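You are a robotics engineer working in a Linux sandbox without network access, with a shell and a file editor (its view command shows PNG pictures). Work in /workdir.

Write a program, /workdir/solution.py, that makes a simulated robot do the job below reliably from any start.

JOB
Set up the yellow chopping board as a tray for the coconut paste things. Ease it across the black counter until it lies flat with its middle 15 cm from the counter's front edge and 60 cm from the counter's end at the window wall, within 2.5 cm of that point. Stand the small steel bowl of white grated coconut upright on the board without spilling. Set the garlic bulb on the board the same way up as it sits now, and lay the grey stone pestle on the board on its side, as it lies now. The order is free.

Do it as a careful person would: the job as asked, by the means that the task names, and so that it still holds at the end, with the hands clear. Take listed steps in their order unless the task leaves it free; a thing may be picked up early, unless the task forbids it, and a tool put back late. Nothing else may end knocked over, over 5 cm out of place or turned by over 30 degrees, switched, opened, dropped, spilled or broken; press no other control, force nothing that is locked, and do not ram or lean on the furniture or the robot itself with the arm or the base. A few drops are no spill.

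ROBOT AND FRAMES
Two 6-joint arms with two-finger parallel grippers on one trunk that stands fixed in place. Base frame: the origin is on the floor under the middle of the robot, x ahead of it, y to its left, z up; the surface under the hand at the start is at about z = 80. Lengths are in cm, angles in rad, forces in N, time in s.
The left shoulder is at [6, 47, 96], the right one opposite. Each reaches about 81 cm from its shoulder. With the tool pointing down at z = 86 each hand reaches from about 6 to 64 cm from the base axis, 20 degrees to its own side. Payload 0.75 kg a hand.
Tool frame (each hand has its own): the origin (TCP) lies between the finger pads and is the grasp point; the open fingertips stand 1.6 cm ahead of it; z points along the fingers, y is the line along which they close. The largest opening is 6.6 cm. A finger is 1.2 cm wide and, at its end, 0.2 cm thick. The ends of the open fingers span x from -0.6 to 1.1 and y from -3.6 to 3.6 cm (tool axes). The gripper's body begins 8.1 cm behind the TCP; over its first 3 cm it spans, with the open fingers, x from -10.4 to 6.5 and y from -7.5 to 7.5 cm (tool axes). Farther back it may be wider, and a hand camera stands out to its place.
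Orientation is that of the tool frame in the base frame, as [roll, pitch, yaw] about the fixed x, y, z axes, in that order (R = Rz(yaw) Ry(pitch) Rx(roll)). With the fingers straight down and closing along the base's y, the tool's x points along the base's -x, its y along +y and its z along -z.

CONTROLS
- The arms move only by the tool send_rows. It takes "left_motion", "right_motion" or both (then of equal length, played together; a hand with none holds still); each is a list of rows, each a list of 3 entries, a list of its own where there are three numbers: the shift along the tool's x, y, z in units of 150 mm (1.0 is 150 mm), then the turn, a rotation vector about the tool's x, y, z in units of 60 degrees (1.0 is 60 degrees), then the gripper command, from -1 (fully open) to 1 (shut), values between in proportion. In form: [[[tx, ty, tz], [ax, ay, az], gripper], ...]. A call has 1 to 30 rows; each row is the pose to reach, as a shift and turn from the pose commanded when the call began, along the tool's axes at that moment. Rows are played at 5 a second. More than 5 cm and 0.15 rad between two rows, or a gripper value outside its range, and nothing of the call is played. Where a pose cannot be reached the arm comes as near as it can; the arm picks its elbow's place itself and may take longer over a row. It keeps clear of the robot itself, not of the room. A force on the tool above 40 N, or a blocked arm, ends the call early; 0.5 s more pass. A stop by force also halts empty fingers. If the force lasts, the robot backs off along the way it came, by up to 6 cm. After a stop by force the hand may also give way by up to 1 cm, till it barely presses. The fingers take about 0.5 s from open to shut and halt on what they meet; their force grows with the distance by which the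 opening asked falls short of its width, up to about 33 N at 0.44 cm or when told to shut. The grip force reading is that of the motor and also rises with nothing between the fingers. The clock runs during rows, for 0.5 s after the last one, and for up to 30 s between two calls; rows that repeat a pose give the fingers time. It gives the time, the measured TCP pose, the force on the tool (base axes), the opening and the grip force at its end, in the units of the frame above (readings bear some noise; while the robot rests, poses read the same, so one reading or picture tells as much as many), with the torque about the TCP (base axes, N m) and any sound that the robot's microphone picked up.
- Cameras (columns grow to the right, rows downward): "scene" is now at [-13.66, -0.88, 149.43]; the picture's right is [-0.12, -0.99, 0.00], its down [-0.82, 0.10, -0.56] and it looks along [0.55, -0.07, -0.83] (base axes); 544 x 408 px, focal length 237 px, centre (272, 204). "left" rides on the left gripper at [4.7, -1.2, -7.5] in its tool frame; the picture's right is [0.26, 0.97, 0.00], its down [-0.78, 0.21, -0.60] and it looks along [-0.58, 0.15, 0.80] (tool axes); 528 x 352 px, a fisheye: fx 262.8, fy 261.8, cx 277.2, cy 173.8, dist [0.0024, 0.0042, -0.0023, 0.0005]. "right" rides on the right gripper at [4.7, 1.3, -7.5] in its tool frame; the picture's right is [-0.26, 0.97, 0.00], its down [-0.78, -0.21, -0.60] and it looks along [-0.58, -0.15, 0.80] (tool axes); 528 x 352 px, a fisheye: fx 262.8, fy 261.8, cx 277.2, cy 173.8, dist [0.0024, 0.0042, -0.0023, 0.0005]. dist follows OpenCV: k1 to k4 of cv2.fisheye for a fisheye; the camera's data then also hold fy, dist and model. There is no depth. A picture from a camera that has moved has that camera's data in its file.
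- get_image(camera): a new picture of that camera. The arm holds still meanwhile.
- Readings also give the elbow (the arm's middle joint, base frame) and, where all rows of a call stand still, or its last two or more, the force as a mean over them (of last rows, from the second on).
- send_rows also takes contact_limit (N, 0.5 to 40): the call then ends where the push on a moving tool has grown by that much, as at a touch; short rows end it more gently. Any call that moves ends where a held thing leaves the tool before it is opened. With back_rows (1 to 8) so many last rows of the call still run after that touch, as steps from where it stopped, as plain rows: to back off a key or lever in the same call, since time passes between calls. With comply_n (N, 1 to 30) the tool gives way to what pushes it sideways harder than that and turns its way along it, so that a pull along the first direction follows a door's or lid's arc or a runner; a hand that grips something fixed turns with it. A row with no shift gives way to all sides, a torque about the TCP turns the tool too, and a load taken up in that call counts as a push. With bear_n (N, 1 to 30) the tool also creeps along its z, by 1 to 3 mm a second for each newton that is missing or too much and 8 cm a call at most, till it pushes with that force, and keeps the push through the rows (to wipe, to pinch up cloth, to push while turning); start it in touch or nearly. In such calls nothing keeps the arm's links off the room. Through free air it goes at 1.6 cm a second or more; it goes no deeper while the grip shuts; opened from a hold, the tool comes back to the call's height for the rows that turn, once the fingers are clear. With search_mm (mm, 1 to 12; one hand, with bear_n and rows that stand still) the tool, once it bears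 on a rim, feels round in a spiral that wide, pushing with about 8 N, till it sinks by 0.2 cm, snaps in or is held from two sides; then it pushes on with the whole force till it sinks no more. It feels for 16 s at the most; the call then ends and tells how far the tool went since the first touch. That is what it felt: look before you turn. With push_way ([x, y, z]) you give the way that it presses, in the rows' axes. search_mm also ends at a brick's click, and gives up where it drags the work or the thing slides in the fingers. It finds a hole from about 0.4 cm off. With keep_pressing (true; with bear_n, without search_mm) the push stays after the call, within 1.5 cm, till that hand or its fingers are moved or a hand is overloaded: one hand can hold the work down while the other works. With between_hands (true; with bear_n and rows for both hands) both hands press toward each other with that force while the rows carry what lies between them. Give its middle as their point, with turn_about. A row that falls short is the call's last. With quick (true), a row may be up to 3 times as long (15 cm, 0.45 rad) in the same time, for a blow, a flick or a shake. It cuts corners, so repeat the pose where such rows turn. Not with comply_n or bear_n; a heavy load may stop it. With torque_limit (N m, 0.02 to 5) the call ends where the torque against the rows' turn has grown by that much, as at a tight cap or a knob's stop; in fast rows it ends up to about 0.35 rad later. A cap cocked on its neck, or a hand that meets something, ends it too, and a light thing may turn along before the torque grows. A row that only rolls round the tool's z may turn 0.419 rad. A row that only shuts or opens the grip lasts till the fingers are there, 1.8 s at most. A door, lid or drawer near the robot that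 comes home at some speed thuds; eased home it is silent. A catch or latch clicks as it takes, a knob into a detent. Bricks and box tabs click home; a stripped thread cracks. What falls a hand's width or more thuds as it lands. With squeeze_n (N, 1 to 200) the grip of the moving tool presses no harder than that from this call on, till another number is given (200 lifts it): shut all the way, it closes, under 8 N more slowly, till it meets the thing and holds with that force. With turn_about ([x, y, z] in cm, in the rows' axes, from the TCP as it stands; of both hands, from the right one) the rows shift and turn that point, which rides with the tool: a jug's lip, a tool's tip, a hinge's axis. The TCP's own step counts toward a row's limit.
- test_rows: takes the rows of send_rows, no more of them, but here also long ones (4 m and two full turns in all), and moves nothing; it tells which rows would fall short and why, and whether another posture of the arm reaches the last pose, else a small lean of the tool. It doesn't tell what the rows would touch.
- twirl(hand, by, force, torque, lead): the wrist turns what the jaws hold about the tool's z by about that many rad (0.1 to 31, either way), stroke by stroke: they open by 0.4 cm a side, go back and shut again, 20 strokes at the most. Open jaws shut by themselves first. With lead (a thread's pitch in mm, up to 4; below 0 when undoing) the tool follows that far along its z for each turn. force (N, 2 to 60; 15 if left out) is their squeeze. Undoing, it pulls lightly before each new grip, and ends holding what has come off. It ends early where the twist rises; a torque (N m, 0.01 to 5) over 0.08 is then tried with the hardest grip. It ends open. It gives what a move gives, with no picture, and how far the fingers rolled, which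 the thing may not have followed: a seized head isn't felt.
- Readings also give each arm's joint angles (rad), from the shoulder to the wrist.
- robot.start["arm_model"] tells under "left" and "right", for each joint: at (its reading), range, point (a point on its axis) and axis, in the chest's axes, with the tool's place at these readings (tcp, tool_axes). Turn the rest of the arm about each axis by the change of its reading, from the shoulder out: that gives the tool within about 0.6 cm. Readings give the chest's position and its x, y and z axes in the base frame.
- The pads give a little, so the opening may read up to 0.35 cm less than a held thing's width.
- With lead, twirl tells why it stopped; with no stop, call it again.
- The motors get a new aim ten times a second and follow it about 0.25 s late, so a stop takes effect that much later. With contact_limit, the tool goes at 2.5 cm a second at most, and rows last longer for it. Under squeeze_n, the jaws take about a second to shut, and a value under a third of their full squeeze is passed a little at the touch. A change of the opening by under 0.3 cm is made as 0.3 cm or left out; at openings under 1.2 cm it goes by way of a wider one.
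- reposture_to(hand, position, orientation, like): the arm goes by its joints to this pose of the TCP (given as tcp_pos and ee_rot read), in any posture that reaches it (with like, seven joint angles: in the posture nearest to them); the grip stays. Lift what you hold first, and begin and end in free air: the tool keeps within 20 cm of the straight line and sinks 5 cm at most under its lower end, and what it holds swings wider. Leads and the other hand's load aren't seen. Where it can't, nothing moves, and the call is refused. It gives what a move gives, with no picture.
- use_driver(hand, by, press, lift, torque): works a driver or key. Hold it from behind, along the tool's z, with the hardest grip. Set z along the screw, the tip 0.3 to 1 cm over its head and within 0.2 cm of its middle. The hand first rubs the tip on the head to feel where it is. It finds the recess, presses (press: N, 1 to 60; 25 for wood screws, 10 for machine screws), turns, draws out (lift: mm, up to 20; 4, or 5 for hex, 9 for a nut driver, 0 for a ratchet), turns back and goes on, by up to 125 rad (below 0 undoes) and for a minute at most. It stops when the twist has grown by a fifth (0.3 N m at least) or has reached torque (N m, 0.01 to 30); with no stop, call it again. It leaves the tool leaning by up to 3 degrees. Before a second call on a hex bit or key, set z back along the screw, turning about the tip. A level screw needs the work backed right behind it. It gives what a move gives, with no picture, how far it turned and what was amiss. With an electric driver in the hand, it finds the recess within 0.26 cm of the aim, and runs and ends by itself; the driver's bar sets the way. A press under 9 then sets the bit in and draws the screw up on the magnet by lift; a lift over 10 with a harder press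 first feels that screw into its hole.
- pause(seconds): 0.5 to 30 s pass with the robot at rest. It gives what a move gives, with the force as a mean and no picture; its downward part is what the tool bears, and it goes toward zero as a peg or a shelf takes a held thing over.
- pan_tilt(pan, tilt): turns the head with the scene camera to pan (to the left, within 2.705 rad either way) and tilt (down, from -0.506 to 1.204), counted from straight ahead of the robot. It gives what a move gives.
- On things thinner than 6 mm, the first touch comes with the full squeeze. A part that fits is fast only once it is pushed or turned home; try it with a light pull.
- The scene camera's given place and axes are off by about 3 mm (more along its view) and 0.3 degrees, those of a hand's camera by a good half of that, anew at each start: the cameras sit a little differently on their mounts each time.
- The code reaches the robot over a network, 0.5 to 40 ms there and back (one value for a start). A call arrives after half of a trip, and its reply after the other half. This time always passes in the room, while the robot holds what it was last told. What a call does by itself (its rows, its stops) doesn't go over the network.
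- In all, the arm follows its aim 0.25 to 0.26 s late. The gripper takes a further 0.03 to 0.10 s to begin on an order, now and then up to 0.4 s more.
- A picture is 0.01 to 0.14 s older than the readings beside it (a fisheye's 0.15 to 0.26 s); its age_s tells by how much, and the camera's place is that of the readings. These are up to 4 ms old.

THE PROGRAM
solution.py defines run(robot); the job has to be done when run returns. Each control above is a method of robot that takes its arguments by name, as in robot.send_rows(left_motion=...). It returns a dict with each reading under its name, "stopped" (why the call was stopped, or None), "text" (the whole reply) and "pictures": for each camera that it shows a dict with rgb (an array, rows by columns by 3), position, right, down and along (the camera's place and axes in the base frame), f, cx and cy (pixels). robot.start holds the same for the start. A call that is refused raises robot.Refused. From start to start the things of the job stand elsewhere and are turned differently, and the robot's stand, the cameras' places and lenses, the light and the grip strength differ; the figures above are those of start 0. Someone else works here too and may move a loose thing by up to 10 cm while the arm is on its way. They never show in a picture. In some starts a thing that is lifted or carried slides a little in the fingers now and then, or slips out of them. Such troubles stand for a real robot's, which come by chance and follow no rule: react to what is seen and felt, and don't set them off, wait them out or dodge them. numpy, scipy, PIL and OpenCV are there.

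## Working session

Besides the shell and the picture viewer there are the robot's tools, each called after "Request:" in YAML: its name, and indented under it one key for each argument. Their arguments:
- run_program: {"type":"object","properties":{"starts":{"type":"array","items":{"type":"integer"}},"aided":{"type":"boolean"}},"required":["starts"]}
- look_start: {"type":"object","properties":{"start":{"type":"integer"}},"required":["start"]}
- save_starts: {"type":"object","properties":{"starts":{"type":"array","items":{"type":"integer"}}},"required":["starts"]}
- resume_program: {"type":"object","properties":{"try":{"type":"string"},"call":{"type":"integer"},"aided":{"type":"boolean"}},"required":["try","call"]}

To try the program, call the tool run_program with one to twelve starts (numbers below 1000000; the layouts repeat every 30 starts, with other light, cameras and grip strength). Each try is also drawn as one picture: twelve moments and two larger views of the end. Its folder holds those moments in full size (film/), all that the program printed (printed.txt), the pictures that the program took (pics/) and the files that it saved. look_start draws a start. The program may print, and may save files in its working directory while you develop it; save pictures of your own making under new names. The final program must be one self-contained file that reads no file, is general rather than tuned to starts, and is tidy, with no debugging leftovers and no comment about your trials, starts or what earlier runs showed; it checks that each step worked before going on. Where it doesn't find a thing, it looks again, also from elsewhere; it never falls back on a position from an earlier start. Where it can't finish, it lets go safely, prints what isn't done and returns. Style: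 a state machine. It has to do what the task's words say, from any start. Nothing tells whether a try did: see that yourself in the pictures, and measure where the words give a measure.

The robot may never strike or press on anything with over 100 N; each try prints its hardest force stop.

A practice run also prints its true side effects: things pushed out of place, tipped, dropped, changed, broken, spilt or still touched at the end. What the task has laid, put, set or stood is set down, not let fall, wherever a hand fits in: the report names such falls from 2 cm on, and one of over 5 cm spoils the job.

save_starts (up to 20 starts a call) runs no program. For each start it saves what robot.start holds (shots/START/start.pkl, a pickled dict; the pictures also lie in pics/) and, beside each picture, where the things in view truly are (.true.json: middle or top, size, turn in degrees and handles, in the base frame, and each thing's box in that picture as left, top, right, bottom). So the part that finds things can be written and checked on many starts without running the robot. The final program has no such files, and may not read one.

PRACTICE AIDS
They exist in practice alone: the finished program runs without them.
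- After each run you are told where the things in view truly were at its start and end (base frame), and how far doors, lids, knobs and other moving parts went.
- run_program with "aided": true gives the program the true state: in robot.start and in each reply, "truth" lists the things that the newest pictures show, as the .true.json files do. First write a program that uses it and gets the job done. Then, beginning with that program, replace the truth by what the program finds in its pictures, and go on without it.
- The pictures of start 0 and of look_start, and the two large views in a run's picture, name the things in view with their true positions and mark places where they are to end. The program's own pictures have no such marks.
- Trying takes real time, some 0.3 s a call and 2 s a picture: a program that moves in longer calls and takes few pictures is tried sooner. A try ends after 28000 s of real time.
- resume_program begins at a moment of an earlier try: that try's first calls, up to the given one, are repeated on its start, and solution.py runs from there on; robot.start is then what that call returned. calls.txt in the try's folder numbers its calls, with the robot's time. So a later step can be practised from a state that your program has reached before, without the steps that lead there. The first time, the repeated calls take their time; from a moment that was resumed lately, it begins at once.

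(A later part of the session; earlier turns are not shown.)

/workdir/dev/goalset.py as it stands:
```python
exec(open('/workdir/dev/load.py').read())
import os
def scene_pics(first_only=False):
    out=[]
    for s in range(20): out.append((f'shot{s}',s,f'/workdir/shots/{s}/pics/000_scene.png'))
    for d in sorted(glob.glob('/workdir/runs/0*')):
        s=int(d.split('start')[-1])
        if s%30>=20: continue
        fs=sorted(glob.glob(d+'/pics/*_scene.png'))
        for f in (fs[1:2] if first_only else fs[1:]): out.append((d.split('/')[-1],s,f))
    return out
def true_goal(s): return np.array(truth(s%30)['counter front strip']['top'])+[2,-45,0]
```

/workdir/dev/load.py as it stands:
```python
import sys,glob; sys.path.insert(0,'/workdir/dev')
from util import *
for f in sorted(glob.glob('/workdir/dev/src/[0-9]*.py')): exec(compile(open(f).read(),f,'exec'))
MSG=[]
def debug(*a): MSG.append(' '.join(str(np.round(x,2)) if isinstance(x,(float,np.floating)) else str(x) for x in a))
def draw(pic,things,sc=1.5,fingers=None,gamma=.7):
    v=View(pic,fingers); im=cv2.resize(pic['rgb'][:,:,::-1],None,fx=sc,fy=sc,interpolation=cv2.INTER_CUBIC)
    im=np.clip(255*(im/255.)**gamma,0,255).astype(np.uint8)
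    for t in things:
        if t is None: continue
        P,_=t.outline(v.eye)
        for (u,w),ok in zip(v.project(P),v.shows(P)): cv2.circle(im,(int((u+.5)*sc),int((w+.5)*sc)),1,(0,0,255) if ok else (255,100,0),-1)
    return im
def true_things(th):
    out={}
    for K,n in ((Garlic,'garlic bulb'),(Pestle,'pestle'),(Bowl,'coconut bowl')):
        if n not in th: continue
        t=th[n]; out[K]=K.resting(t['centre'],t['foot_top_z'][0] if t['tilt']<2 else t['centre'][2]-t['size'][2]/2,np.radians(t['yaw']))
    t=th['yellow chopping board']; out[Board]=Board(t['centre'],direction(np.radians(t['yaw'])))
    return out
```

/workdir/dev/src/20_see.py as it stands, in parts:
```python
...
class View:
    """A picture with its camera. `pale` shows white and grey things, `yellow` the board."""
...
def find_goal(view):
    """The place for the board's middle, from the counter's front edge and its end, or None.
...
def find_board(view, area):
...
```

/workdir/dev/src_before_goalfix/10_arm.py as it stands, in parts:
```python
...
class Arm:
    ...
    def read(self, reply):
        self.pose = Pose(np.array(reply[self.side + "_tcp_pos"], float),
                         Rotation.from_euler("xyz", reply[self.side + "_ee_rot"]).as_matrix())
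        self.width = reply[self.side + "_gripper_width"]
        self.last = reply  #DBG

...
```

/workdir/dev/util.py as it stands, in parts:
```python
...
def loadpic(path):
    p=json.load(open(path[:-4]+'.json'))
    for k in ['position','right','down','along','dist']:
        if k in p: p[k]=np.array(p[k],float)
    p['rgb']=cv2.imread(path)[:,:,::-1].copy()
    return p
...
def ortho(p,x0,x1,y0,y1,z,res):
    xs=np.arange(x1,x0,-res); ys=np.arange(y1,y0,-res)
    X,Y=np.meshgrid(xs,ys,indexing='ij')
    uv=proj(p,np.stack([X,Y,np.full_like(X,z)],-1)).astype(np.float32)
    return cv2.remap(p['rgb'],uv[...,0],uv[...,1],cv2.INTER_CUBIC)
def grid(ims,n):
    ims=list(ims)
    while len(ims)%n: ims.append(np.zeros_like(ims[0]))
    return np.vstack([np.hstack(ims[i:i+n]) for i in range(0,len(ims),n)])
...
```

Request:
run_program:
  starts: [136,151,153,154,168,169,187,188,192,223,226,245]

```text
start 136: the program ran to its end; ended at 181 s after 114 calls; force stops 0; side effects: none; picture: runs/030_start136/film.png
truly, at the start (base frame, cm): yellow chopping board middle [38.2, 0.2, 80.4], turned 0.0 degrees; counter front strip top [38.0, 35.0, 80.0], turned -90.0 degrees; coconut bowl middle [34.3, -34.2, 82.1], turned -38.0 degrees; garlic bulb middle [56.3, 5.4, 82.1], turned -165.0 degrees; pestle middle [31.9, 28.2, 81.9], turned -43.0 degrees; serving spoon middle [53.8, 25.0, 81.1], turned 86.0 degrees; right burner knob middle [65.7, 15.6, 86.8], turned to 0.0 degrees (shut 0.0, open 180.0); green plastic basin middle [70.3, -12.5, 85.6], turned -90.0 degrees; trivet middle [34.8, -54.0, 80.9], turned -90.0 degrees
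truly, at the end (base frame, cm): yellow chopping board middle [39.5, -10.4, 80.4], turned 1.0 degrees; counter front strip top [38.0, 35.0, 80.0], turned -90.0 degrees; coconut bowl middle [37.0, -16.8, 83.0], turned -12.0 degrees; garlic bulb middle [43.9, -8.5, 83.0], turned -164.0 degrees; pestle middle [38.9, -0.1, 82.8], turned -17.0 degrees; trivet middle [34.8, -54.0, 80.9], turned -90.0 degrees; blender plug middle [55.0, -68.8, 96.0], turned 180.0 degrees; serving spoon middle [53.8, 25.0, 81.1], turned 86.0 degrees; blender speed dial middle [65.7, -51.0, 88.5], turned to 0.0 degrees (shut 0.0, open 120.0); left burner knob middle [65.7, 50.0, 86.8], turned to 0.0 degrees (shut 0.0, open 180.0); grocery cupboard drawer middle [54.3, -45.0, 67.8], slid to 0.0 (shut 0.0, open 59.5); wooden spatula middle [72.4, 48.9, 99.5], turned 39.0 degrees; blender cord middle [64.6, -63.7, 82.4]; small steel bowl middle [72.1, 38.4, 93.3], turned -90.0 degrees; blender jug middle [75.0, -53.5, 105.3], turned -90.0 degrees
truly, parts that move: right burner knob turns from 0 (shut) to 180 (open) degrees: 0 at the start, 0 to 0 on the way, 0 at the end; left burner knob turns from 0 (shut) to 180 (open) degrees: 0 at the start, 0 to 0 on the way, 0 at the end; blender speed dial turns from 0 (shut) to 120 (open) degrees: 0 at the start, 0 to 0 on the way, 0 at the end; grocery cupboard drawer slides from 0 (shut) to 595 (open) mm: 0 at the start, 0 to 0 on the way, 0 at the end; right vessel cupboard door turns from 0 (shut) to 108 (open) degrees: 0 at the start, 0 to 0 on the way, 0 at the end
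carry: stopped in row 12 (left hand): the held thing left the tool; the commanded pose is now the measured one
The tray is set.

start 151: the program ran to its end; ended at 160 s after 99 calls; force stops 0; side effects: none; picture: runs/030_start151/film.png
truly, at the start (base frame, cm): yellow chopping board middle [40.2, 10.3, 80.4], turned 0.0 degrees; counter front strip top [43.0, 40.0, 80.0], turned -90.0 degrees; coconut bowl middle [61.9, -29.3, 82.1], turned -61.0 degrees; garlic bulb middle [61.0, 2.5, 82.1], turned 146.0 degrees; pestle middle [41.1, 32.4, 81.9], turned -31.0 degrees; serving spoon middle [60.1, 30.0, 81.1], turned 86.0 degrees; right burner knob middle [70.7, 20.6, 86.8], turned to 0.0 degrees (shut 0.0, open 180.0); trivet middle [41.1, -49.0, 80.9], turned -90.0 degrees
truly, at the end (base frame, cm): yellow chopping board middle [44.7, -6.0, 80.4], turned 0.0 degrees; counter front strip top [43.0, 40.0, 80.0], turned -90.0 degrees; coconut bowl middle [43.8, -13.5, 83.0], turned -30.0 degrees; garlic bulb middle [50.2, -5.4, 83.0], turned 135.0 degrees; pestle middle [43.9, 1.2, 82.8], turned -11.0 degrees; trivet middle [41.1, -49.0, 80.9], turned -90.0 degrees; blender plug middle [60.0, -63.8, 96.0], turned 180.0 degrees; serving spoon middle [60.1, 30.0, 81.1], turned 86.0 degrees; blender speed dial middle [70.7, -46.0, 88.5], turned to 0.0 degrees (shut 0.0, open 120.0); left burner knob middle [70.7, 55.0, 86.8], turned to 0.0 degrees (shut 0.0, open 180.0); blender cord middle [69.6, -58.7, 82.4]; grocery cupboard drawer middle [59.3, -40.0, 67.8], slid to 0.0 (shut 0.0, open 59.5)
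truly, parts that move: right burner knob turns from 0 (shut) to 180 (open) degrees: 0 at the start, 0 to 0 on the way, 0 at the end; left burner knob turns from 0 (shut) to 180 (open) degrees: 0 at the start, 0 to 0 on the way, 0 at the end; grocery cupboard drawer slides from 0 (shut) to 595 (open) mm: 0 at the start, 0 to 0 on the way, 0 at the end; blender speed dial turns from 0 (shut) to 120 (open) degrees: 0 at the start, 0 to 0 on the way, 0 at the end; right vessel cupboard door turns from 0 (shut) to 108 (open) degrees: 0 at the start, 0 to 0 on the way, 0 at the end
The tray is set.

start 153: the program ran to its end; ended at 149 s after 91 calls; force stops 0; side effects: none; picture: runs/030_start153/film.png
truly, at the start (base frame, cm): yellow chopping board middle [37.9, 5.8, 80.4], turned 0.0 degrees; counter front strip top [43.0, 40.0, 80.0], turned -90.0 degrees; coconut bowl middle [38.8, -28.8, 82.1], turned -145.0 degrees; garlic bulb middle [58.9, -10.0, 82.1], turned 97.0 degrees; pestle middle [45.8, 34.0, 81.9], turned -130.0 degrees; trivet middle [39.5, -49.0, 80.9], turned -90.0 degrees; serving spoon middle [58.5, 30.0, 81.1], turned 86.0 degrees; right burner knob middle [70.7, 20.6, 86.8], turned to 0.0 degrees (shut 0.0, open 180.0); green plastic basin middle [75.0, -7.5, 85.6], turned -90.0 degrees
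truly, at the end (base frame, cm): yellow chopping board middle [45.0, -4.8, 80.4], turned 0.0 degrees; counter front strip top [43.0, 40.0, 80.0], turned -90.0 degrees; coconut bowl middle [43.2, -12.0, 83.0], turned -124.0 degrees; garlic bulb middle [50.4, -3.6, 83.0], turned 101.0 degrees; pestle middle [45.7, 5.2, 82.8], turned -176.0 degrees; trivet middle [39.5, -49.0, 80.9], turned -90.0 degrees; blender plug middle [60.0, -63.8, 96.0], turned 180.0 degrees; serving spoon middle [58.5, 30.0, 81.1], turned 86.0 degrees; blender speed dial middle [70.7, -46.0, 88.5], turned to 0.0 degrees (shut 0.0, open 120.0); left burner knob middle [70.7, 55.0, 86.8], turned to 0.0 degrees (shut 0.0, open 180.0); blender cord middle [69.6, -58.7, 82.4]; grocery cupboard drawer middle [59.3, -40.0, 67.8], slid to 0.0 (shut 0.0, open 59.5)
truly, parts that move: right burner knob turns from 0 (shut) to 180 (open) degrees: 0 at the start, 0 to 0 on the way, 0 at the end; left burner knob turns from 0 (shut) to 180 (open) degrees: 0 at the start, 0 to 0 on the way, 0 at the end; grocery cupboard drawer slides from 0 (shut) to 595 (open) mm: 0 at the start, 0 to 0 on the way, 0 at the end; blender speed dial turns from 0 (shut) to 120 (open) degrees: 0 at the start, 0 to 0 on the way, 0 at the end
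The tray is set.

start 154: the program ran to its end; ended at 151 s after 93 calls; force stops 0; side effects: none; picture: runs/030_start154/film.png
truly, at the start (base frame, cm): yellow chopping board middle [38.6, 10.2, 80.4], turned 0.0 degrees; counter front strip top [43.0, 40.0, 80.0], turned -90.0 degrees; coconut bowl middle [58.5, -29.8, 82.1], turned 115.0 degrees; garlic bulb middle [57.6, 6.7, 82.1], turned -152.0 degrees; pestle middle [44.8, 34.2, 81.9], turned -124.0 degrees; serving spoon middle [58.9, 30.0, 81.1], turned 86.0 degrees
truly, at the end (base frame, cm): yellow chopping board middle [44.8, -5.2, 80.4], turned 0.0 degrees; counter front strip top [43.0, 40.0, 80.0], turned -90.0 degrees; coconut bowl middle [43.2, -12.4, 83.0], turned 139.0 degrees; garlic bulb middle [50.5, -6.4, 83.0], turned -142.0 degrees; pestle middle [45.5, 3.4, 82.8], turned 179.0 degrees; trivet middle [39.9, -49.0, 80.9], turned -90.0 degrees; blender plug middle [60.0, -63.8, 96.0], turned 180.0 degrees; serving spoon middle [58.9, 30.0, 81.1], turned 86.0 degrees; blender speed dial middle [70.7, -46.0, 88.5], turned to 0.0 degrees (shut 0.0, open 120.0); left burner knob middle [70.7, 55.0, 86.8], turned to 0.0 degrees (shut 0.0, open 180.0); blender cord middle [69.6, -58.7, 82.4]; grocery cupboard drawer middle [59.3, -40.0, 67.8], slid to 0.0 (shut 0.0, open 59.5)
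truly, parts that move: left burner knob turns from 0 (shut) to 180 (open) degrees: 0 at the start, 0 to 0 on the way, 0 at the end; blender speed dial turns from 0 (shut) to 120 (open) degrees: 0 at the start, 0 to 0 on the way, 0 at the end; grocery cupboard drawer slides from 0 (shut) to 595 (open) mm: 0 at the start, 0 to 0 on the way, 0 at the end; right burner knob turns from 0 (shut) to 180 (open) degrees: 0 at the start, 0 to 0 on the way, 0 at the end; right vessel cupboard door turns from 0 (shut) to 108 (open) degrees: 0 at the start, 0 to 0 on the way, 0 at the end
The tray is set.

start 168: the program ran to its end; ended at 147 s after 91 calls; force stops 0; side effects: none; picture: runs/030_start168/film.png
truly, at the start (base frame, cm): yellow chopping board middle [39.8, 2.9, 80.4], turned 0.0 degrees; counter front strip top [43.0, 40.0, 80.0], turned -90.0 degrees; coconut bowl middle [58.8, -29.9, 82.1], turned 115.0 degrees; garlic bulb middle [57.2, -5.4, 82.1], turned -9.0 degrees; pestle middle [46.1, 30.5, 81.9], turned 113.0 degrees; serving spoon middle [57.8, 30.0, 81.1], turned 86.0 degrees; right burner knob middle [70.7, 20.6, 86.8], turned to 0.0 degrees (shut 0.0, open 180.0); trivet middle [38.8, -49.0, 80.9], turned -90.0 degrees; green plastic basin middle [74.3, -7.5, 85.6], turned -90.0 degrees
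truly, at the end (base frame, cm): yellow chopping board middle [44.6, -5.3, 80.4], turned 1.0 degrees; counter front strip top [43.0, 40.0, 80.0], turned -90.0 degrees; coconut bowl middle [43.7, -13.5, 83.0], turned 150.0 degrees; garlic bulb middle [51.1, -3.8, 83.0], turned -12.0 degrees; pestle middle [45.6, 2.9, 82.8], turned 167.0 degrees; trivet middle [38.8, -49.0, 80.9], turned -90.0 degrees; blender plug middle [60.0, -63.8, 96.0], turned 180.0 degrees; serving spoon middle [57.8, 30.0, 81.1], turned 86.0 degrees; blender speed dial middle [70.7, -46.0, 88.5], turned to 0.0 degrees (shut 0.0, open 120.0); left burner knob middle [70.7, 55.0, 86.8], turned to 0.0 degrees (shut 0.0, open 180.0); blender cord middle [69.6, -58.7, 82.4]; grocery cupboard drawer middle [59.3, -40.0, 67.8], slid to 0.0 (shut 0.0, open 59.5)
truly, parts that move: right burner knob turns from 0 (shut) to 180 (open) degrees: 0 at the start, 0 to 0 on the way, 0 at the end; left burner knob turns from 0 (shut) to 180 (open) degrees: 0 at the start, 0 to 0 on the way, 0 at the end; grocery cupboard drawer slides from 0 (shut) to 595 (open) mm: 0 at the start, 0 to 0 on the way, 0 at the end; blender speed dial turns from 0 (shut) to 120 (open) degrees: 0 at the start, 0 to 0 on the way, 0 at the end
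The tray is set.

start 169: the program ran to its end; ended at 149 s after 92 calls; force stops 0; side effects: none; picture: runs/030_start169/film.png
truly, at the start (base frame, cm): yellow chopping board middle [37.3, 1.9, 80.4], turned 0.0 degrees; counter front strip top [38.0, 40.0, 80.0], turned -90.0 degrees; coconut bowl middle [50.2, -31.7, 82.1], turned 173.0 degrees; garlic bulb middle [60.0, 10.2, 82.1], turned 23.0 degrees; pestle middle [30.4, 22.9, 81.9], turned 12.0 degrees; right burner knob middle [65.7, 20.6, 86.8], turned to 0.0 degrees (shut 0.0, open 180.0); serving spoon middle [53.8, 30.0, 81.1], turned 86.0 degrees; trivet middle [34.8, -49.0, 80.9], turned -90.0 degrees; green plastic basin middle [70.3, -7.5, 85.6], turned -90.0 degrees
truly, at the end (base frame, cm): yellow chopping board middle [39.6, -5.4, 80.4], turned 0.0 degrees; counter front strip top [38.0, 40.0, 80.0], turned -90.0 degrees; coconut bowl middle [38.2, -14.1, 83.0], turned -149.0 degrees; garlic bulb middle [46.6, -5.1, 83.0], turned 23.0 degrees; pestle middle [40.1, 3.0, 82.8], turned -2.0 degrees; trivet middle [34.8, -49.0, 80.9], turned -90.0 degrees; blender plug middle [55.0, -63.8, 96.0], turned 180.0 degrees; serving spoon middle [53.8, 30.0, 81.1], turned 86.0 degrees; blender speed dial middle [65.7, -46.0, 88.5], turned to 0.0 degrees (shut 0.0, open 120.0); left burner knob middle [65.7, 55.0, 86.8], turned to 0.0 degrees (shut 0.0, open 180.0); blender cord middle [64.6, -58.7, 82.4]; grocery cupboard drawer middle [54.3, -40.0, 67.8], slid to 0.0 (shut 0.0, open 59.5); small steel bowl middle [72.1, 43.4, 93.3], turned -90.0 degrees; wooden spatula middle [72.4, 53.9, 99.5], turned 39.0 degrees; blender jug middle [75.0, -48.5, 105.3], turned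 -90.0 degrees
truly, parts that move: right burner knob turns from 0 (shut) to 180 (open) degrees: 0 at the start, 0 to 0 on the way, 0 at the end; left burner knob turns from 0 (shut) to 180 (open) degrees: 0 at the start, 0 to 0 on the way, 0 at the end; blender speed dial turns from 0 (shut) to 120 (open) degrees: 0 at the start, 0 to 0 on the way, 0 at the end; grocery cupboard drawer slides from 0 (shut) to 595 (open) mm: 0 at the start, 0 to 0 on the way, 0 at the end
The tray is set.

start 187: the program ran to its end; ended at 169 s after 105 calls; force stops 0; side effects: none; picture: runs/030_start187/film.png
truly, at the start (base frame, cm): yellow chopping board middle [33.8, 3.3, 80.4], turned 0.0 degrees; counter front strip top [38.0, 40.0, 80.0], turned -90.0 degrees; coconut bowl middle [43.6, -31.0, 82.1], turned -103.0 degrees; garlic bulb middle [55.4, 10.4, 82.1], turned 115.0 degrees; pestle middle [35.5, 38.3, 81.9], turned -116.0 degrees
truly, at the end (base frame, cm): yellow chopping board middle [40.0, -5.4, 80.4], turned 3.0 degrees; counter front strip top [38.0, 40.0, 80.0], turned -90.0 degrees; coconut bowl middle [38.7, -12.5, 83.0], turned -68.0 degrees; garlic bulb middle [45.5, -6.4, 83.0], turned 118.0 degrees; pestle middle [39.6, 2.6, 82.8], turned -176.0 degrees; trivet middle [35.2, -49.0, 80.9], turned -90.0 degrees; serving spoon middle [54.2, 30.0, 81.1], turned 86.0 degrees; blender speed dial middle [65.7, -46.0, 88.5], turned to 0.0 degrees (shut 0.0, open 120.0); left burner knob middle [65.7, 55.0, 86.8], turned to 0.0 degrees (shut 0.0, open 180.0); blender cord middle [64.6, -58.7, 82.4]; small steel bowl middle [72.1, 43.4, 93.3], turned -90.0 degrees; grocery cupboard drawer middle [54.3, -40.0, 67.8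], slid to 0.0 (shut 0.0, open 59.5); wooden spatula middle [72.4, 53.9, 99.5], turned 39.0 degrees; blender jug middle [75.0, -48.5, 105.3], turned -90.0 degrees
truly, parts that move: blender speed dial turns from 0 (shut) to 120 (open) degrees: 0 at the start, 0 to 0 on the way, 0 at the end; grocery cupboard drawer slides from 0 (shut) to 595 (open) mm: 0 at the start, 0 to 0 on the way, 0 at the end; left burner knob turns from 0 (shut) to 180 (open) degrees: 0 at the start, 0 to 0 on the way, 0 at the end; right burner knob turns from 0 (shut) to 180 (open) degrees: 0 at the start, 0 to 0 on the way, 0 at the end; right vessel cupboard door turns from 0 (shut) to 108 (open) degrees: 0 at the start, 0 to 0 on the way, 0 at the end
The tray is set.

start 188: the program ran to its end; ended at 147 s after 90 calls; force stops 0; side effects: none; picture: runs/030_start188/film.png
truly, at the start (base frame, cm): yellow chopping board middle [32.7, 2.7, 80.4], turned 0.0 degrees; counter front strip top [38.0, 40.0, 80.0], turned -90.0 degrees; coconut bowl middle [33.3, -30.5, 82.1], turned 83.0 degrees; garlic bulb middle [54.9, 11.2, 82.1], turned 163.0 degrees; pestle middle [37.9, 34.7, 81.9], turned 44.0 degrees; right burner knob middle [65.7, 20.6, 86.8], turned to 0.0 degrees (shut 0.0, open 180.0); serving spoon middle [55.2, 30.0, 81.1], turned 86.0 degrees; trivet middle [36.2, -49.0, 80.9], turned -90.0 degrees; green plastic basin middle [71.7, -7.5, 85.6], turned -90.0 degrees
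truly, at the end (base frame, cm): yellow chopping board middle [39.5, -4.9, 80.4], turned 0.0 degrees; counter front strip top [38.0, 40.0, 80.0], turned -90.0 degrees; coconut bowl middle [37.6, -11.6, 83.0], turned 101.0 degrees; garlic bulb middle [44.9, -4.5, 83.0], turned 162.0 degrees; pestle middle [39.1, 4.6, 82.8], turned 0.0 degrees; trivet middle [36.2, -49.0, 80.9], turned -90.0 degrees; blender plug middle [55.0, -63.8, 96.0], turned 180.0 degrees; serving spoon middle [55.2, 30.0, 81.1], turned 86.0 degrees; blender speed dial middle [65.7, -46.0, 88.5], turned to 0.0 degrees (shut 0.0, open 120.0); left burner knob middle [65.7, 55.0, 86.8], turned to 0.0 degrees (shut 0.0, open 180.0); blender cord middle [64.6, -58.7, 82.4]; grocery cupboard drawer middle [54.3, -40.0, 67.8], slid to 0.0 (shut 0.0, open 59.5); small steel bowl middle [72.1, 43.4, 93.3], turned -90.0 degrees; wooden spatula middle [72.4, 53.9, 99.5], turned 39.0 degrees; blender jug middle [75.0, -48.5, 105.3], turned -90.0 degrees
truly, parts that move: right burner knob turns from 0 (shut) to 180 (open) degrees: 0 at the start, 0 to 0 on the way, 0 at the end; left burner knob turns from 0 (shut) to 180 (open) degrees: 0 at the start, 0 to 0 on the way, 0 at the end; blender speed dial turns from 0 (shut) to 120 (open) degrees: 0 at the start, 0 to 0 on the way, 0 at the end; grocery cupboard drawer slides from 0 (shut) to 595 (open) mm: 0 at the start, 0 to 0 on the way, 0 at the end
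The tray is set.

start 192: the program ran to its end; ended at 145 s after 93 calls; force stops 0; side effects: none; picture: runs/030_start192/film.png
truly, at the start (base frame, cm): yellow chopping board middle [30.3, 6.0, 80.4], turned 0.0 degrees; counter front strip top [33.0, 40.0, 80.0], turned -90.0 degrees; coconut bowl middle [32.0, -29.5, 82.1], turned 141.0 degrees; garlic bulb middle [50.9, -5.6, 82.1], turned -119.0 degrees; pestle middle [33.6, 30.3, 81.9], turned 25.0 degrees; right burner knob middle [60.7, 20.6, 86.8], turned to 0.0 degrees (shut 0.0, open 180.0); serving spoon middle [50.0, 30.0, 81.1], turned 86.0 degrees; green plastic basin middle [66.5, -7.5, 85.6], turned -90.0 degrees; trivet middle [31.0, -49.0, 80.9], turned -90.0 degrees; potato middle [68.7, -4.5, 82.5], turned -70.0 degrees
truly, at the end (base frame, cm): yellow chopping board middle [35.1, -5.7, 80.4], turned 0.0 degrees; counter front strip top [33.0, 40.0, 80.0], turned -90.0 degrees; coconut bowl middle [33.6, -13.7, 83.0], turned 161.0 degrees; garlic bulb middle [41.6, -4.8, 83.0], turned -112.0 degrees; pestle middle [35.5, 2.5, 82.8], turned -1.0 degrees; trivet middle [31.0, -49.0, 80.9], turned -90.0 degrees; serving spoon middle [50.0, 30.0, 81.1], turned 86.0 degrees; blender speed dial middle [60.7, -46.0, 88.5], turned to 0.0 degrees (shut 0.0, open 120.0); left burner knob middle [60.7, 55.0, 86.8], turned to 0.0 degrees (shut 0.0, open 180.0); blender cord middle [59.6, -58.7, 82.4]; wooden spatula middle [67.4, 53.9, 99.5], turned 39.0 degrees; small steel bowl middle [67.1, 43.4, 93.3], turned -90.0 degrees; blender jug middle [70.0, -48.5, 105.3], turned -90.0 degrees; blender lid middle [70.0, -46.0, 116.2], turned -90.0 degrees; blender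 middle [70.0, -46.0, 87.5], turned -90.0 degrees; red frying pan middle [69.9, 59.6, 97.8], turned 155.0 degrees
truly, parts that move: right burner knob turns from 0 (shut) to 180 (open) degrees: 0 at the start, 0 to 0 on the way, 0 at the end; left burner knob turns from 0 (shut) to 180 (open) degrees: 0 at the start, 0 to 0 on the way, 0 at the end; blender speed dial turns from 0 (shut) to 120 (open) degrees: 0 at the start, 0 to 0 on the way, 0 at the end
The tray is set.

start 223: the program ran to its end; ended at 151 s after 92 calls; force stops 0; side effects: none; picture: runs/030_start223/film.png
truly, at the start (base frame, cm): yellow chopping board middle [39.3, 1.4, 80.4], turned 0.0 degrees; counter front strip top [38.0, 35.0, 80.0], turned -90.0 degrees; coconut bowl middle [55.9, -39.4, 82.1], turned 53.0 degrees; garlic bulb middle [58.9, 4.8, 82.1], turned -140.0 degrees; pestle middle [32.1, 27.4, 81.9], turned 118.0 degrees; right burner knob middle [65.7, 15.6, 86.8], turned to 0.0 degrees (shut 0.0, open 180.0); serving spoon middle [57.0, 25.0, 81.1], turned 86.0 degrees; trivet middle [38.0, -54.0, 80.9], turned -90.0 degrees
truly, at the end (base frame, cm): yellow chopping board middle [39.6, -10.0, 80.4], turned 1.0 degrees; counter front strip top [38.0, 35.0, 80.0], turned -90.0 degrees; coconut bowl middle [38.1, -16.8, 83.0], turned 90.0 degrees; garlic bulb middle [44.1, -7.1, 83.0], turned -154.0 degrees; pestle middle [38.8, 1.2, 82.8], turned -176.0 degrees; trivet middle [38.0, -54.0, 80.9], turned -90.0 degrees; blender speed dial middle [65.7, -51.0, 88.5], turned to 0.0 degrees (shut 0.0, open 120.0); serving spoon middle [57.0, 25.0, 81.1], turned 86.0 degrees; left burner knob middle [65.7, 50.0, 86.8], turned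 to 0.0 degrees (shut 0.0, open 180.0); grocery cupboard drawer middle [54.3, -45.0, 67.8], slid to 0.0 (shut 0.0, open 59.5); wooden spatula middle [72.4, 48.9, 99.5], turned 39.0 degrees; blender cord middle [64.6, -63.7, 82.4]; small steel bowl middle [72.1, 38.4, 93.3], turned -90.0 degrees; blender jug middle [75.0, -53.5, 105.3], turned -90.0 degrees
truly, parts that move: right burner knob turns from 0 (shut) to 180 (open) degrees: 0 at the start, 0 to 0 on the way, 0 at the end; blender speed dial turns from 0 (shut) to 120 (open) degrees: 0 at the start, 0 to 0 on the way, 0 at the end; grocery cupboard drawer slides from 0 (shut) to 595 (open) mm: 0 at the start, 0 to 0 on the way, 0 at the end; left burner knob turns from 0 (shut) to 180 (open) degrees: 0 at the start, 0 to 0 on the way, 0 at the end; right vessel cupboard door turns from 0 (shut) to 108 (open) degrees: 0 at the start, 0 to 0 on the way, 0 at the end
The tray is set.

start 226: the program ran to its end; ended at 145 s after 90 calls; force stops 0; side effects: none; picture: runs/030_start226/film.png
truly, at the start (base frame, cm): yellow chopping board middle [38.2, 0.2, 80.4], turned 0.0 degrees; counter front strip top [38.0, 35.0, 80.0], turned -90.0 degrees; coconut bowl middle [34.3, -34.2, 82.1], turned -38.0 degrees; garlic bulb middle [56.3, 5.4, 82.1], turned -165.0 degrees; pestle middle [31.9, 28.2, 81.9], turned -43.0 degrees; serving spoon middle [53.8, 25.0, 81.1], turned 86.0 degrees; right burner knob middle [65.7, 15.6, 86.8], turned to 0.0 degrees (shut 0.0, open 180.0)
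truly, at the end (base frame, cm): yellow chopping board middle [39.8, -9.5, 80.4], turned 0.0 degrees; counter front strip top [38.0, 35.0, 80.0], turned -90.0 degrees; coconut bowl middle [37.7, -15.1, 83.0], turned -10.0 degrees; garlic bulb middle [44.7, -7.1, 83.0], turned -179.0 degrees; pestle middle [39.4, 1.2, 82.8], turned -19.0 degrees; trivet middle [34.8, -54.0, 80.9], turned -90.0 degrees; blender plug middle [55.0, -68.8, 96.0], turned 180.0 degrees; serving spoon middle [53.8, 25.0, 81.1], turned 86.0 degrees; blender speed dial middle [65.7, -51.0, 88.5], turned to 0.0 degrees (shut 0.0, open 120.0); left burner knob middle [65.7, 50.0, 86.8], turned to 0.0 degrees (shut 0.0, open 180.0); grocery cupboard drawer middle [54.3, -45.0, 67.8], slid to 0.0 (shut 0.0, open 59.5); wooden spatula middle [72.4, 48.9, 99.5], turned 39.0 degrees; blender cord middle [64.6, -63.7, 82.4]; small steel bowl middle [72.1, 38.4, 93.3], turned -90.0 degrees; blender jug middle [75.0, -53.5, 105.3], turned -90.0 degrees
truly, parts that move: right burner knob turns from 0 (shut) to 180 (open) degrees: 0 at the start, 0 to 0 on the way, 0 at the end; left burner knob turns from 0 (shut) to 180 (open) degrees: 0 at the start, 0 to 0 on the way, 0 at the end; blender speed dial turns from 0 (shut) to 120 (open) degrees: 0 at the start, 0 to 0 on the way, 0 at the end; grocery cupboard drawer slides from 0 (shut) to 595 (open) mm: 0 at the start, 0 to 0 on the way, 0 at the end; right vessel cupboard door turns from 0 (shut) to 108 (open) degrees: 0 at the start, 0 to 0 on the way, 0 at the end
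The tray is set.

start 245: the program ran to its end; ended at 168 s after 106 calls; force stops 0; side effects: none; picture: runs/030_start245/film.png
truly, at the start (base frame, cm): yellow chopping board middle [33.7, -12.5, 80.4], turned 0.0 degrees; counter front strip top [38.0, 40.0, 80.0], turned -90.0 degrees; coconut bowl middle [55.8, -27.6, 82.1], turned 78.0 degrees; garlic bulb middle [53.1, -11.9, 82.1], turned -180.0 degrees; pestle middle [30.3, 24.3, 81.9], turned 134.0 degrees; right burner knob middle [65.7, 20.6, 86.8], turned to 0.0 degrees (shut 0.0, open 180.0); serving spoon middle [54.7, 30.0, 81.1], turned 86.0 degrees; trivet middle [35.7, -49.0, 80.9], turned -90.0 degrees
truly, at the end (base frame, cm): yellow chopping board middle [40.5, -4.8, 80.4], turned 1.0 degrees; counter front strip top [38.0, 40.0, 80.0], turned -90.0 degrees; coconut bowl middle [39.5, -12.7, 83.0], turned 108.0 degrees; garlic bulb middle [46.9, -3.7, 83.0], turned 172.0 degrees; pestle middle [40.8, 3.9, 82.8], turned -179.0 degrees; trivet middle [35.7, -49.0, 80.9], turned -90.0 degrees; blender plug middle [55.0, -63.8, 96.0], turned 180.0 degrees; serving spoon middle [54.7, 30.0, 81.1], turned 86.0 degrees; blender speed dial middle [65.7, -46.0, 88.5], turned to 0.0 degrees (shut 0.0, open 120.0); left burner knob middle [65.7, 55.0, 86.8], turned to 0.0 degrees (shut 0.0, open 180.0); blender cord middle [64.6, -58.7, 82.4]; grocery cupboard drawer middle [54.3, -40.0, 67.8], slid to 0.0 (shut 0.0, open 59.5); small steel bowl middle [72.1, 43.4, 93.3], turned -90.0 degrees; wooden spatula middle [72.4, 53.9, 99.5], turned 39.0 degrees; blender jug middle [75.0, -48.5, 105.3], turned -90.0 degrees
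truly, parts that move: right burner knob turns from 0 (shut) to 180 (open) degrees: 0 at the start, 0 to 0 on the way, 0 at the end; left burner knob turns from 0 (shut) to 180 (open) degrees: 0 at the start, 0 to 0 on the way, 0 at the end; blender speed dial turns from 0 (shut) to 120 (open) degrees: 0 at the start, 0 to 0 on the way, 0 at the end; grocery cupboard drawer slides from 0 (shut) to 595 (open) mm: 0 at the start, 0 to 0 on the way, 0 at the end
carry: stopped in row 12 (left hand): the held thing left the tool; the commanded pose is now the measured one
The tray is set.
```

```bash
cd /workdir/dev; cat > t_surv.py <<'EOF'
exec(open('/workdir/dev/goalset.py').read())
for d in sys.argv[1:]:
    s=int(d.split('start')[-1]); tg=true_goal(s); print(d)
    calls={int(l.split()[0]):l.split()[1] for l in open('/workdir/runs/'+d+'/calls.txt') if l[0].isdigit()}
    area=lambda n:(tg[0]+np.arange(n,32,.3),tg[1]+np.arange(-57,66,.3))
    for f in sorted(glob.glob('/workdir/runs/'+d+'/pics/*_scene.png'))[1:]:
        v=View(loadpic(f)); g=find_goal(v); b=find_board(v,area(-20)); n=int(f.split('/')[-1][:3])
        print('  ',n,calls.get(n),'goal',None if g is None else (g-tg)[:2],'board',b and ((b.centre-tg)[:2],round(float(np.degrees(b.yaw)),1),round(float(b.match),2)))
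EOF
python t_surv.py 030_start187 030_start151
```

```text
030_start187
   7 16.1 goal [-0.  -0.4] board (array([-6.29,  8.22]), 0.2, 1.0)
   20 32.2 goal [-0.1 -0.3] board (array([-6.28,  8.21]), 0.1, 1.0)
   24 39.2 goal [-0.1 -0.4] board (array([-6.28,  8.21]), 0.2, 0.8)
   34 62.8 goal [-0.  -0.4] board (array([-6.28,  8.21]), 0.2, 1.0)
   37 65.8 goal [-0.1 -0.2] board (array([-6.29,  8.23]), 0.1, 0.8)
   43 77.0 goal [-0.1 -0.4] board (array([ 0.  , -0.38]), 3.4, 0.75)
   50 87.5 goal [-0.1 -0.3] board (array([ 0.03, -0.44]), 3.4, 0.99)
   63 106.2 goal [-0.1 -0.4] board (array([ 0.02, -0.45]), 3.3, 0.99)
   67 109.8 goal [-0.1 -0.3] board (array([ 0.02, -0.42]), 3.4, 0.68)
   78 129.1 goal [-0.1 -0.4] board (array([ 0.03, -0.45]), 3.3, 0.84)
   80 131.3 goal [-0.2 -0.2] board (array([-0.06, -0.43]), 3.2, 0.86)
   82 133.7 goal [-0.  -0.5] board (array([ 0.13, -0.5 ]), 3.1, 0.83)
   106 None goal [-0.  -0.3] board (array([ 0.03, -0.45]), 3.2, 0.85)
   111 None goal [-0.1 -0.4] board (array([ 0.06, -0.5 ]), 3.0, 0.55)
   121 None goal [-0.1 -0.4] board (array([ 0.03, -0.45]), 3.3, 0.77)
   123 None goal [-0.2 -0.2] board (array([-0.08, -0.42]), 3.2, 0.81)
   125 None goal [-0.  -0.5] board (array([ 0.15, -0.52]), 3.1, 0.75)
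030_start151
   7 16.3 goal [ 0.6 -1.2] board (array([-4.13, 14.86]), -0.2, 0.97)
   11 21.1 goal [ 0.6 -1.9] board (array([-4.19, 15.02]), -0.4, 0.73)
   20 40.5 goal [ 0.35 -1.3 ] board (array([ 0.41, -1.26]), -0.1, 0.67)
   27 51.2 goal [ 0.6 -1.2] board (array([ 0.41, -1.49]), -0.2, 0.96)
   43 72.9 goal [ 0.35 -1.3 ] board (array([ 0.42, -1.5 ]), -0.3, 0.97)
   47 79.6 goal [ 0.45 -1.3 ] board (array([ 0.34, -1.52]), 0.2, 0.84)
   62 106.0 goal [ 0.45 -1.3 ] board (array([ 0.42, -1.5 ]), -0.2, 0.96)
   75 125.1 goal [ 0.35 -1.3 ] board (array([ 0.4 , -1.49]), -0.2, 0.97)
   80 131.1 goal [ 0.35 -1.3 ] board (array([ 0.4 , -1.27]), -0.2, 0.67)
   91 146.8 goal [ 0.6 -1.2] board (array([ 0.43, -1.51]), -0.1, 0.8)
   106 None goal [ 0.35 -1.3 ] board (array([ 0.43, -1.49]), 0.0, 0.79)
   111 None goal [ 0.6 -1.2] board (array([ 0.39, -1.59]), -0.2, 0.58)
   120 None goal [ 0.7 -1.2] board (array([ 0.44, -1.5 ]), -0.1, 0.75)
```

View /workdir/runs/030_start187/film.png

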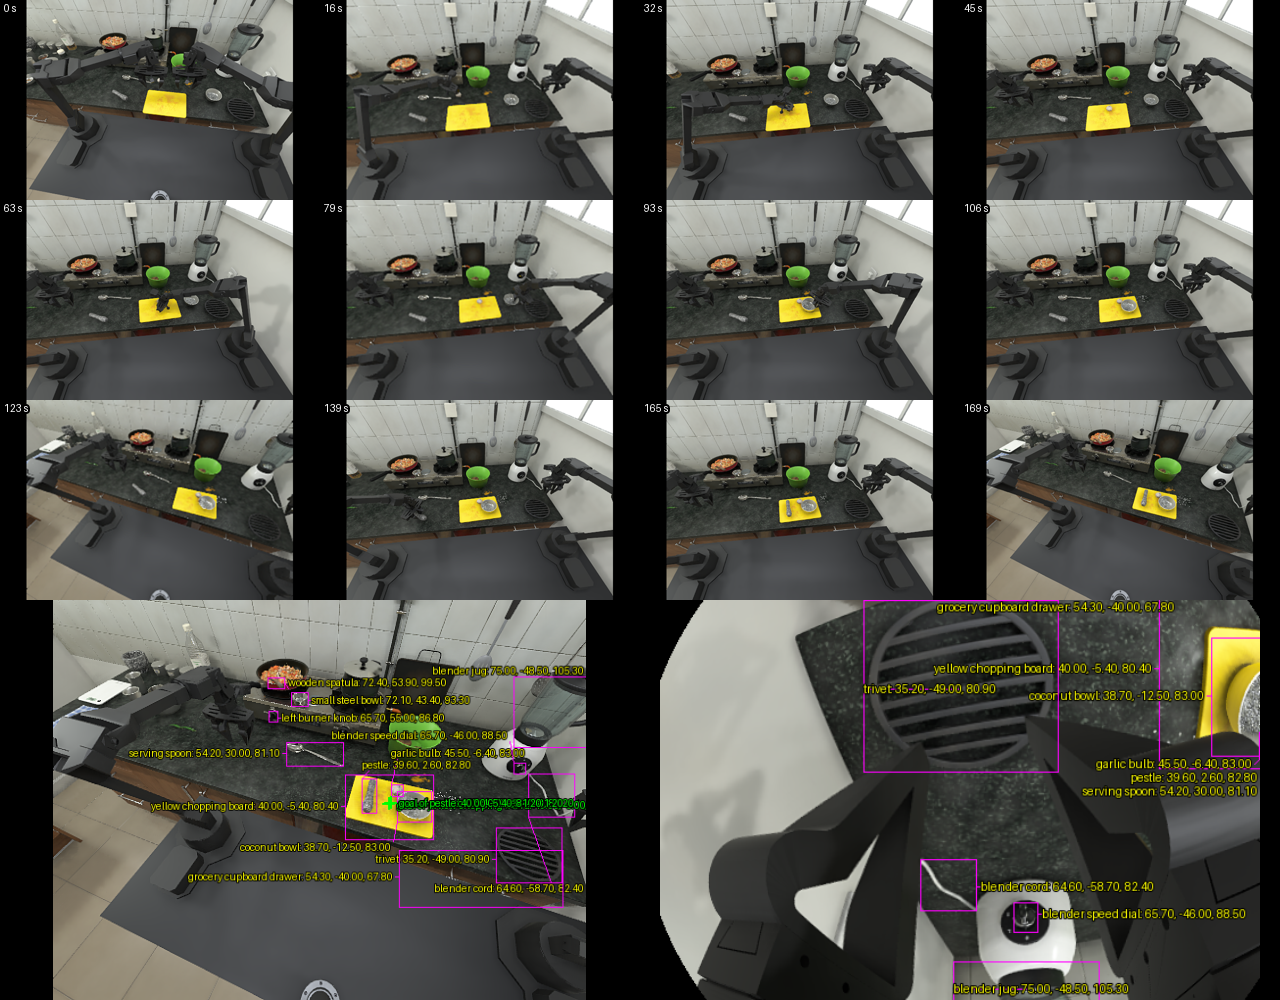

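```bash
cd /workdir/dev; python - <<'EOF'
from util import *
import glob
d='/workdir/runs/030_start187/pics/'
print(sorted(f.split('/')[-1] for f in glob.glob(d+'*.png')))
ims=[]
for n in (50,63,67,78):
    p=loadpic(d+f'{n:03d}_scene.png'); ims.append(ortho(p,22,62,-45,15,80.5,0.1)[:,:,::-1])
top=grid(ims,2)
hs=[cv2.resize(cv2.imread(f),(400,267)) for f in sorted(glob.glob(d+'*_right.png'))[1:]]
cv2.imwrite('a.png',np.vstack([top,grid(hs,3)]))
EOF
sed -n 50,70p ../runs/030_start187/calls.txt | tr '\n' ';'
```

```text
['000_left.png', '000_right.png', '000_scene.png', '007_scene.png', '010_left.png', '012_left.png', '014_left.png', '017_left.png', '019_left.png', '020_scene.png', '023_left.png', '024_scene.png', '034_scene.png', '037_scene.png', '043_scene.png', '050_scene.png', '052_right.png', '055_right.png', '057_right.png', '060_right.png', '062_right.png', '063_scene.png', '066_right.png', '067_scene.png', '078_scene.png', '080_scene.png', '082_scene.png', '084_left.png', '089_right.png', '094_left.png', '097_left.png', '099_left.png', '101_left.png', '103_left.png', '106_scene.png', '110_left.png', '111_scene.png', '121_scene.png', '123_scene.png', '125_scene.png']
50 87.5 s send_rows;51 87.5 s get_image;52 87.5 s get_image;53 93.3 s send_rows;54 93.3 s get_image;55 93.3 s get_image;56 95.2 s send_rows;57 96.9 s send_rows;58 97.8 s send_rows;59 98.9 s send_rows;60 101.3 s send_rows;61 102.6 s send_rows;62 105.5 s send_rows;63 106.2 s reposture_to;64 106.2 s get_image;65 108.0 s pan_tilt;66 108.0 s get_image;67 109.8 s pan_tilt;68 109.8 s get_image;69 113.5 s send_rows;70 113.5 s get_image;
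```

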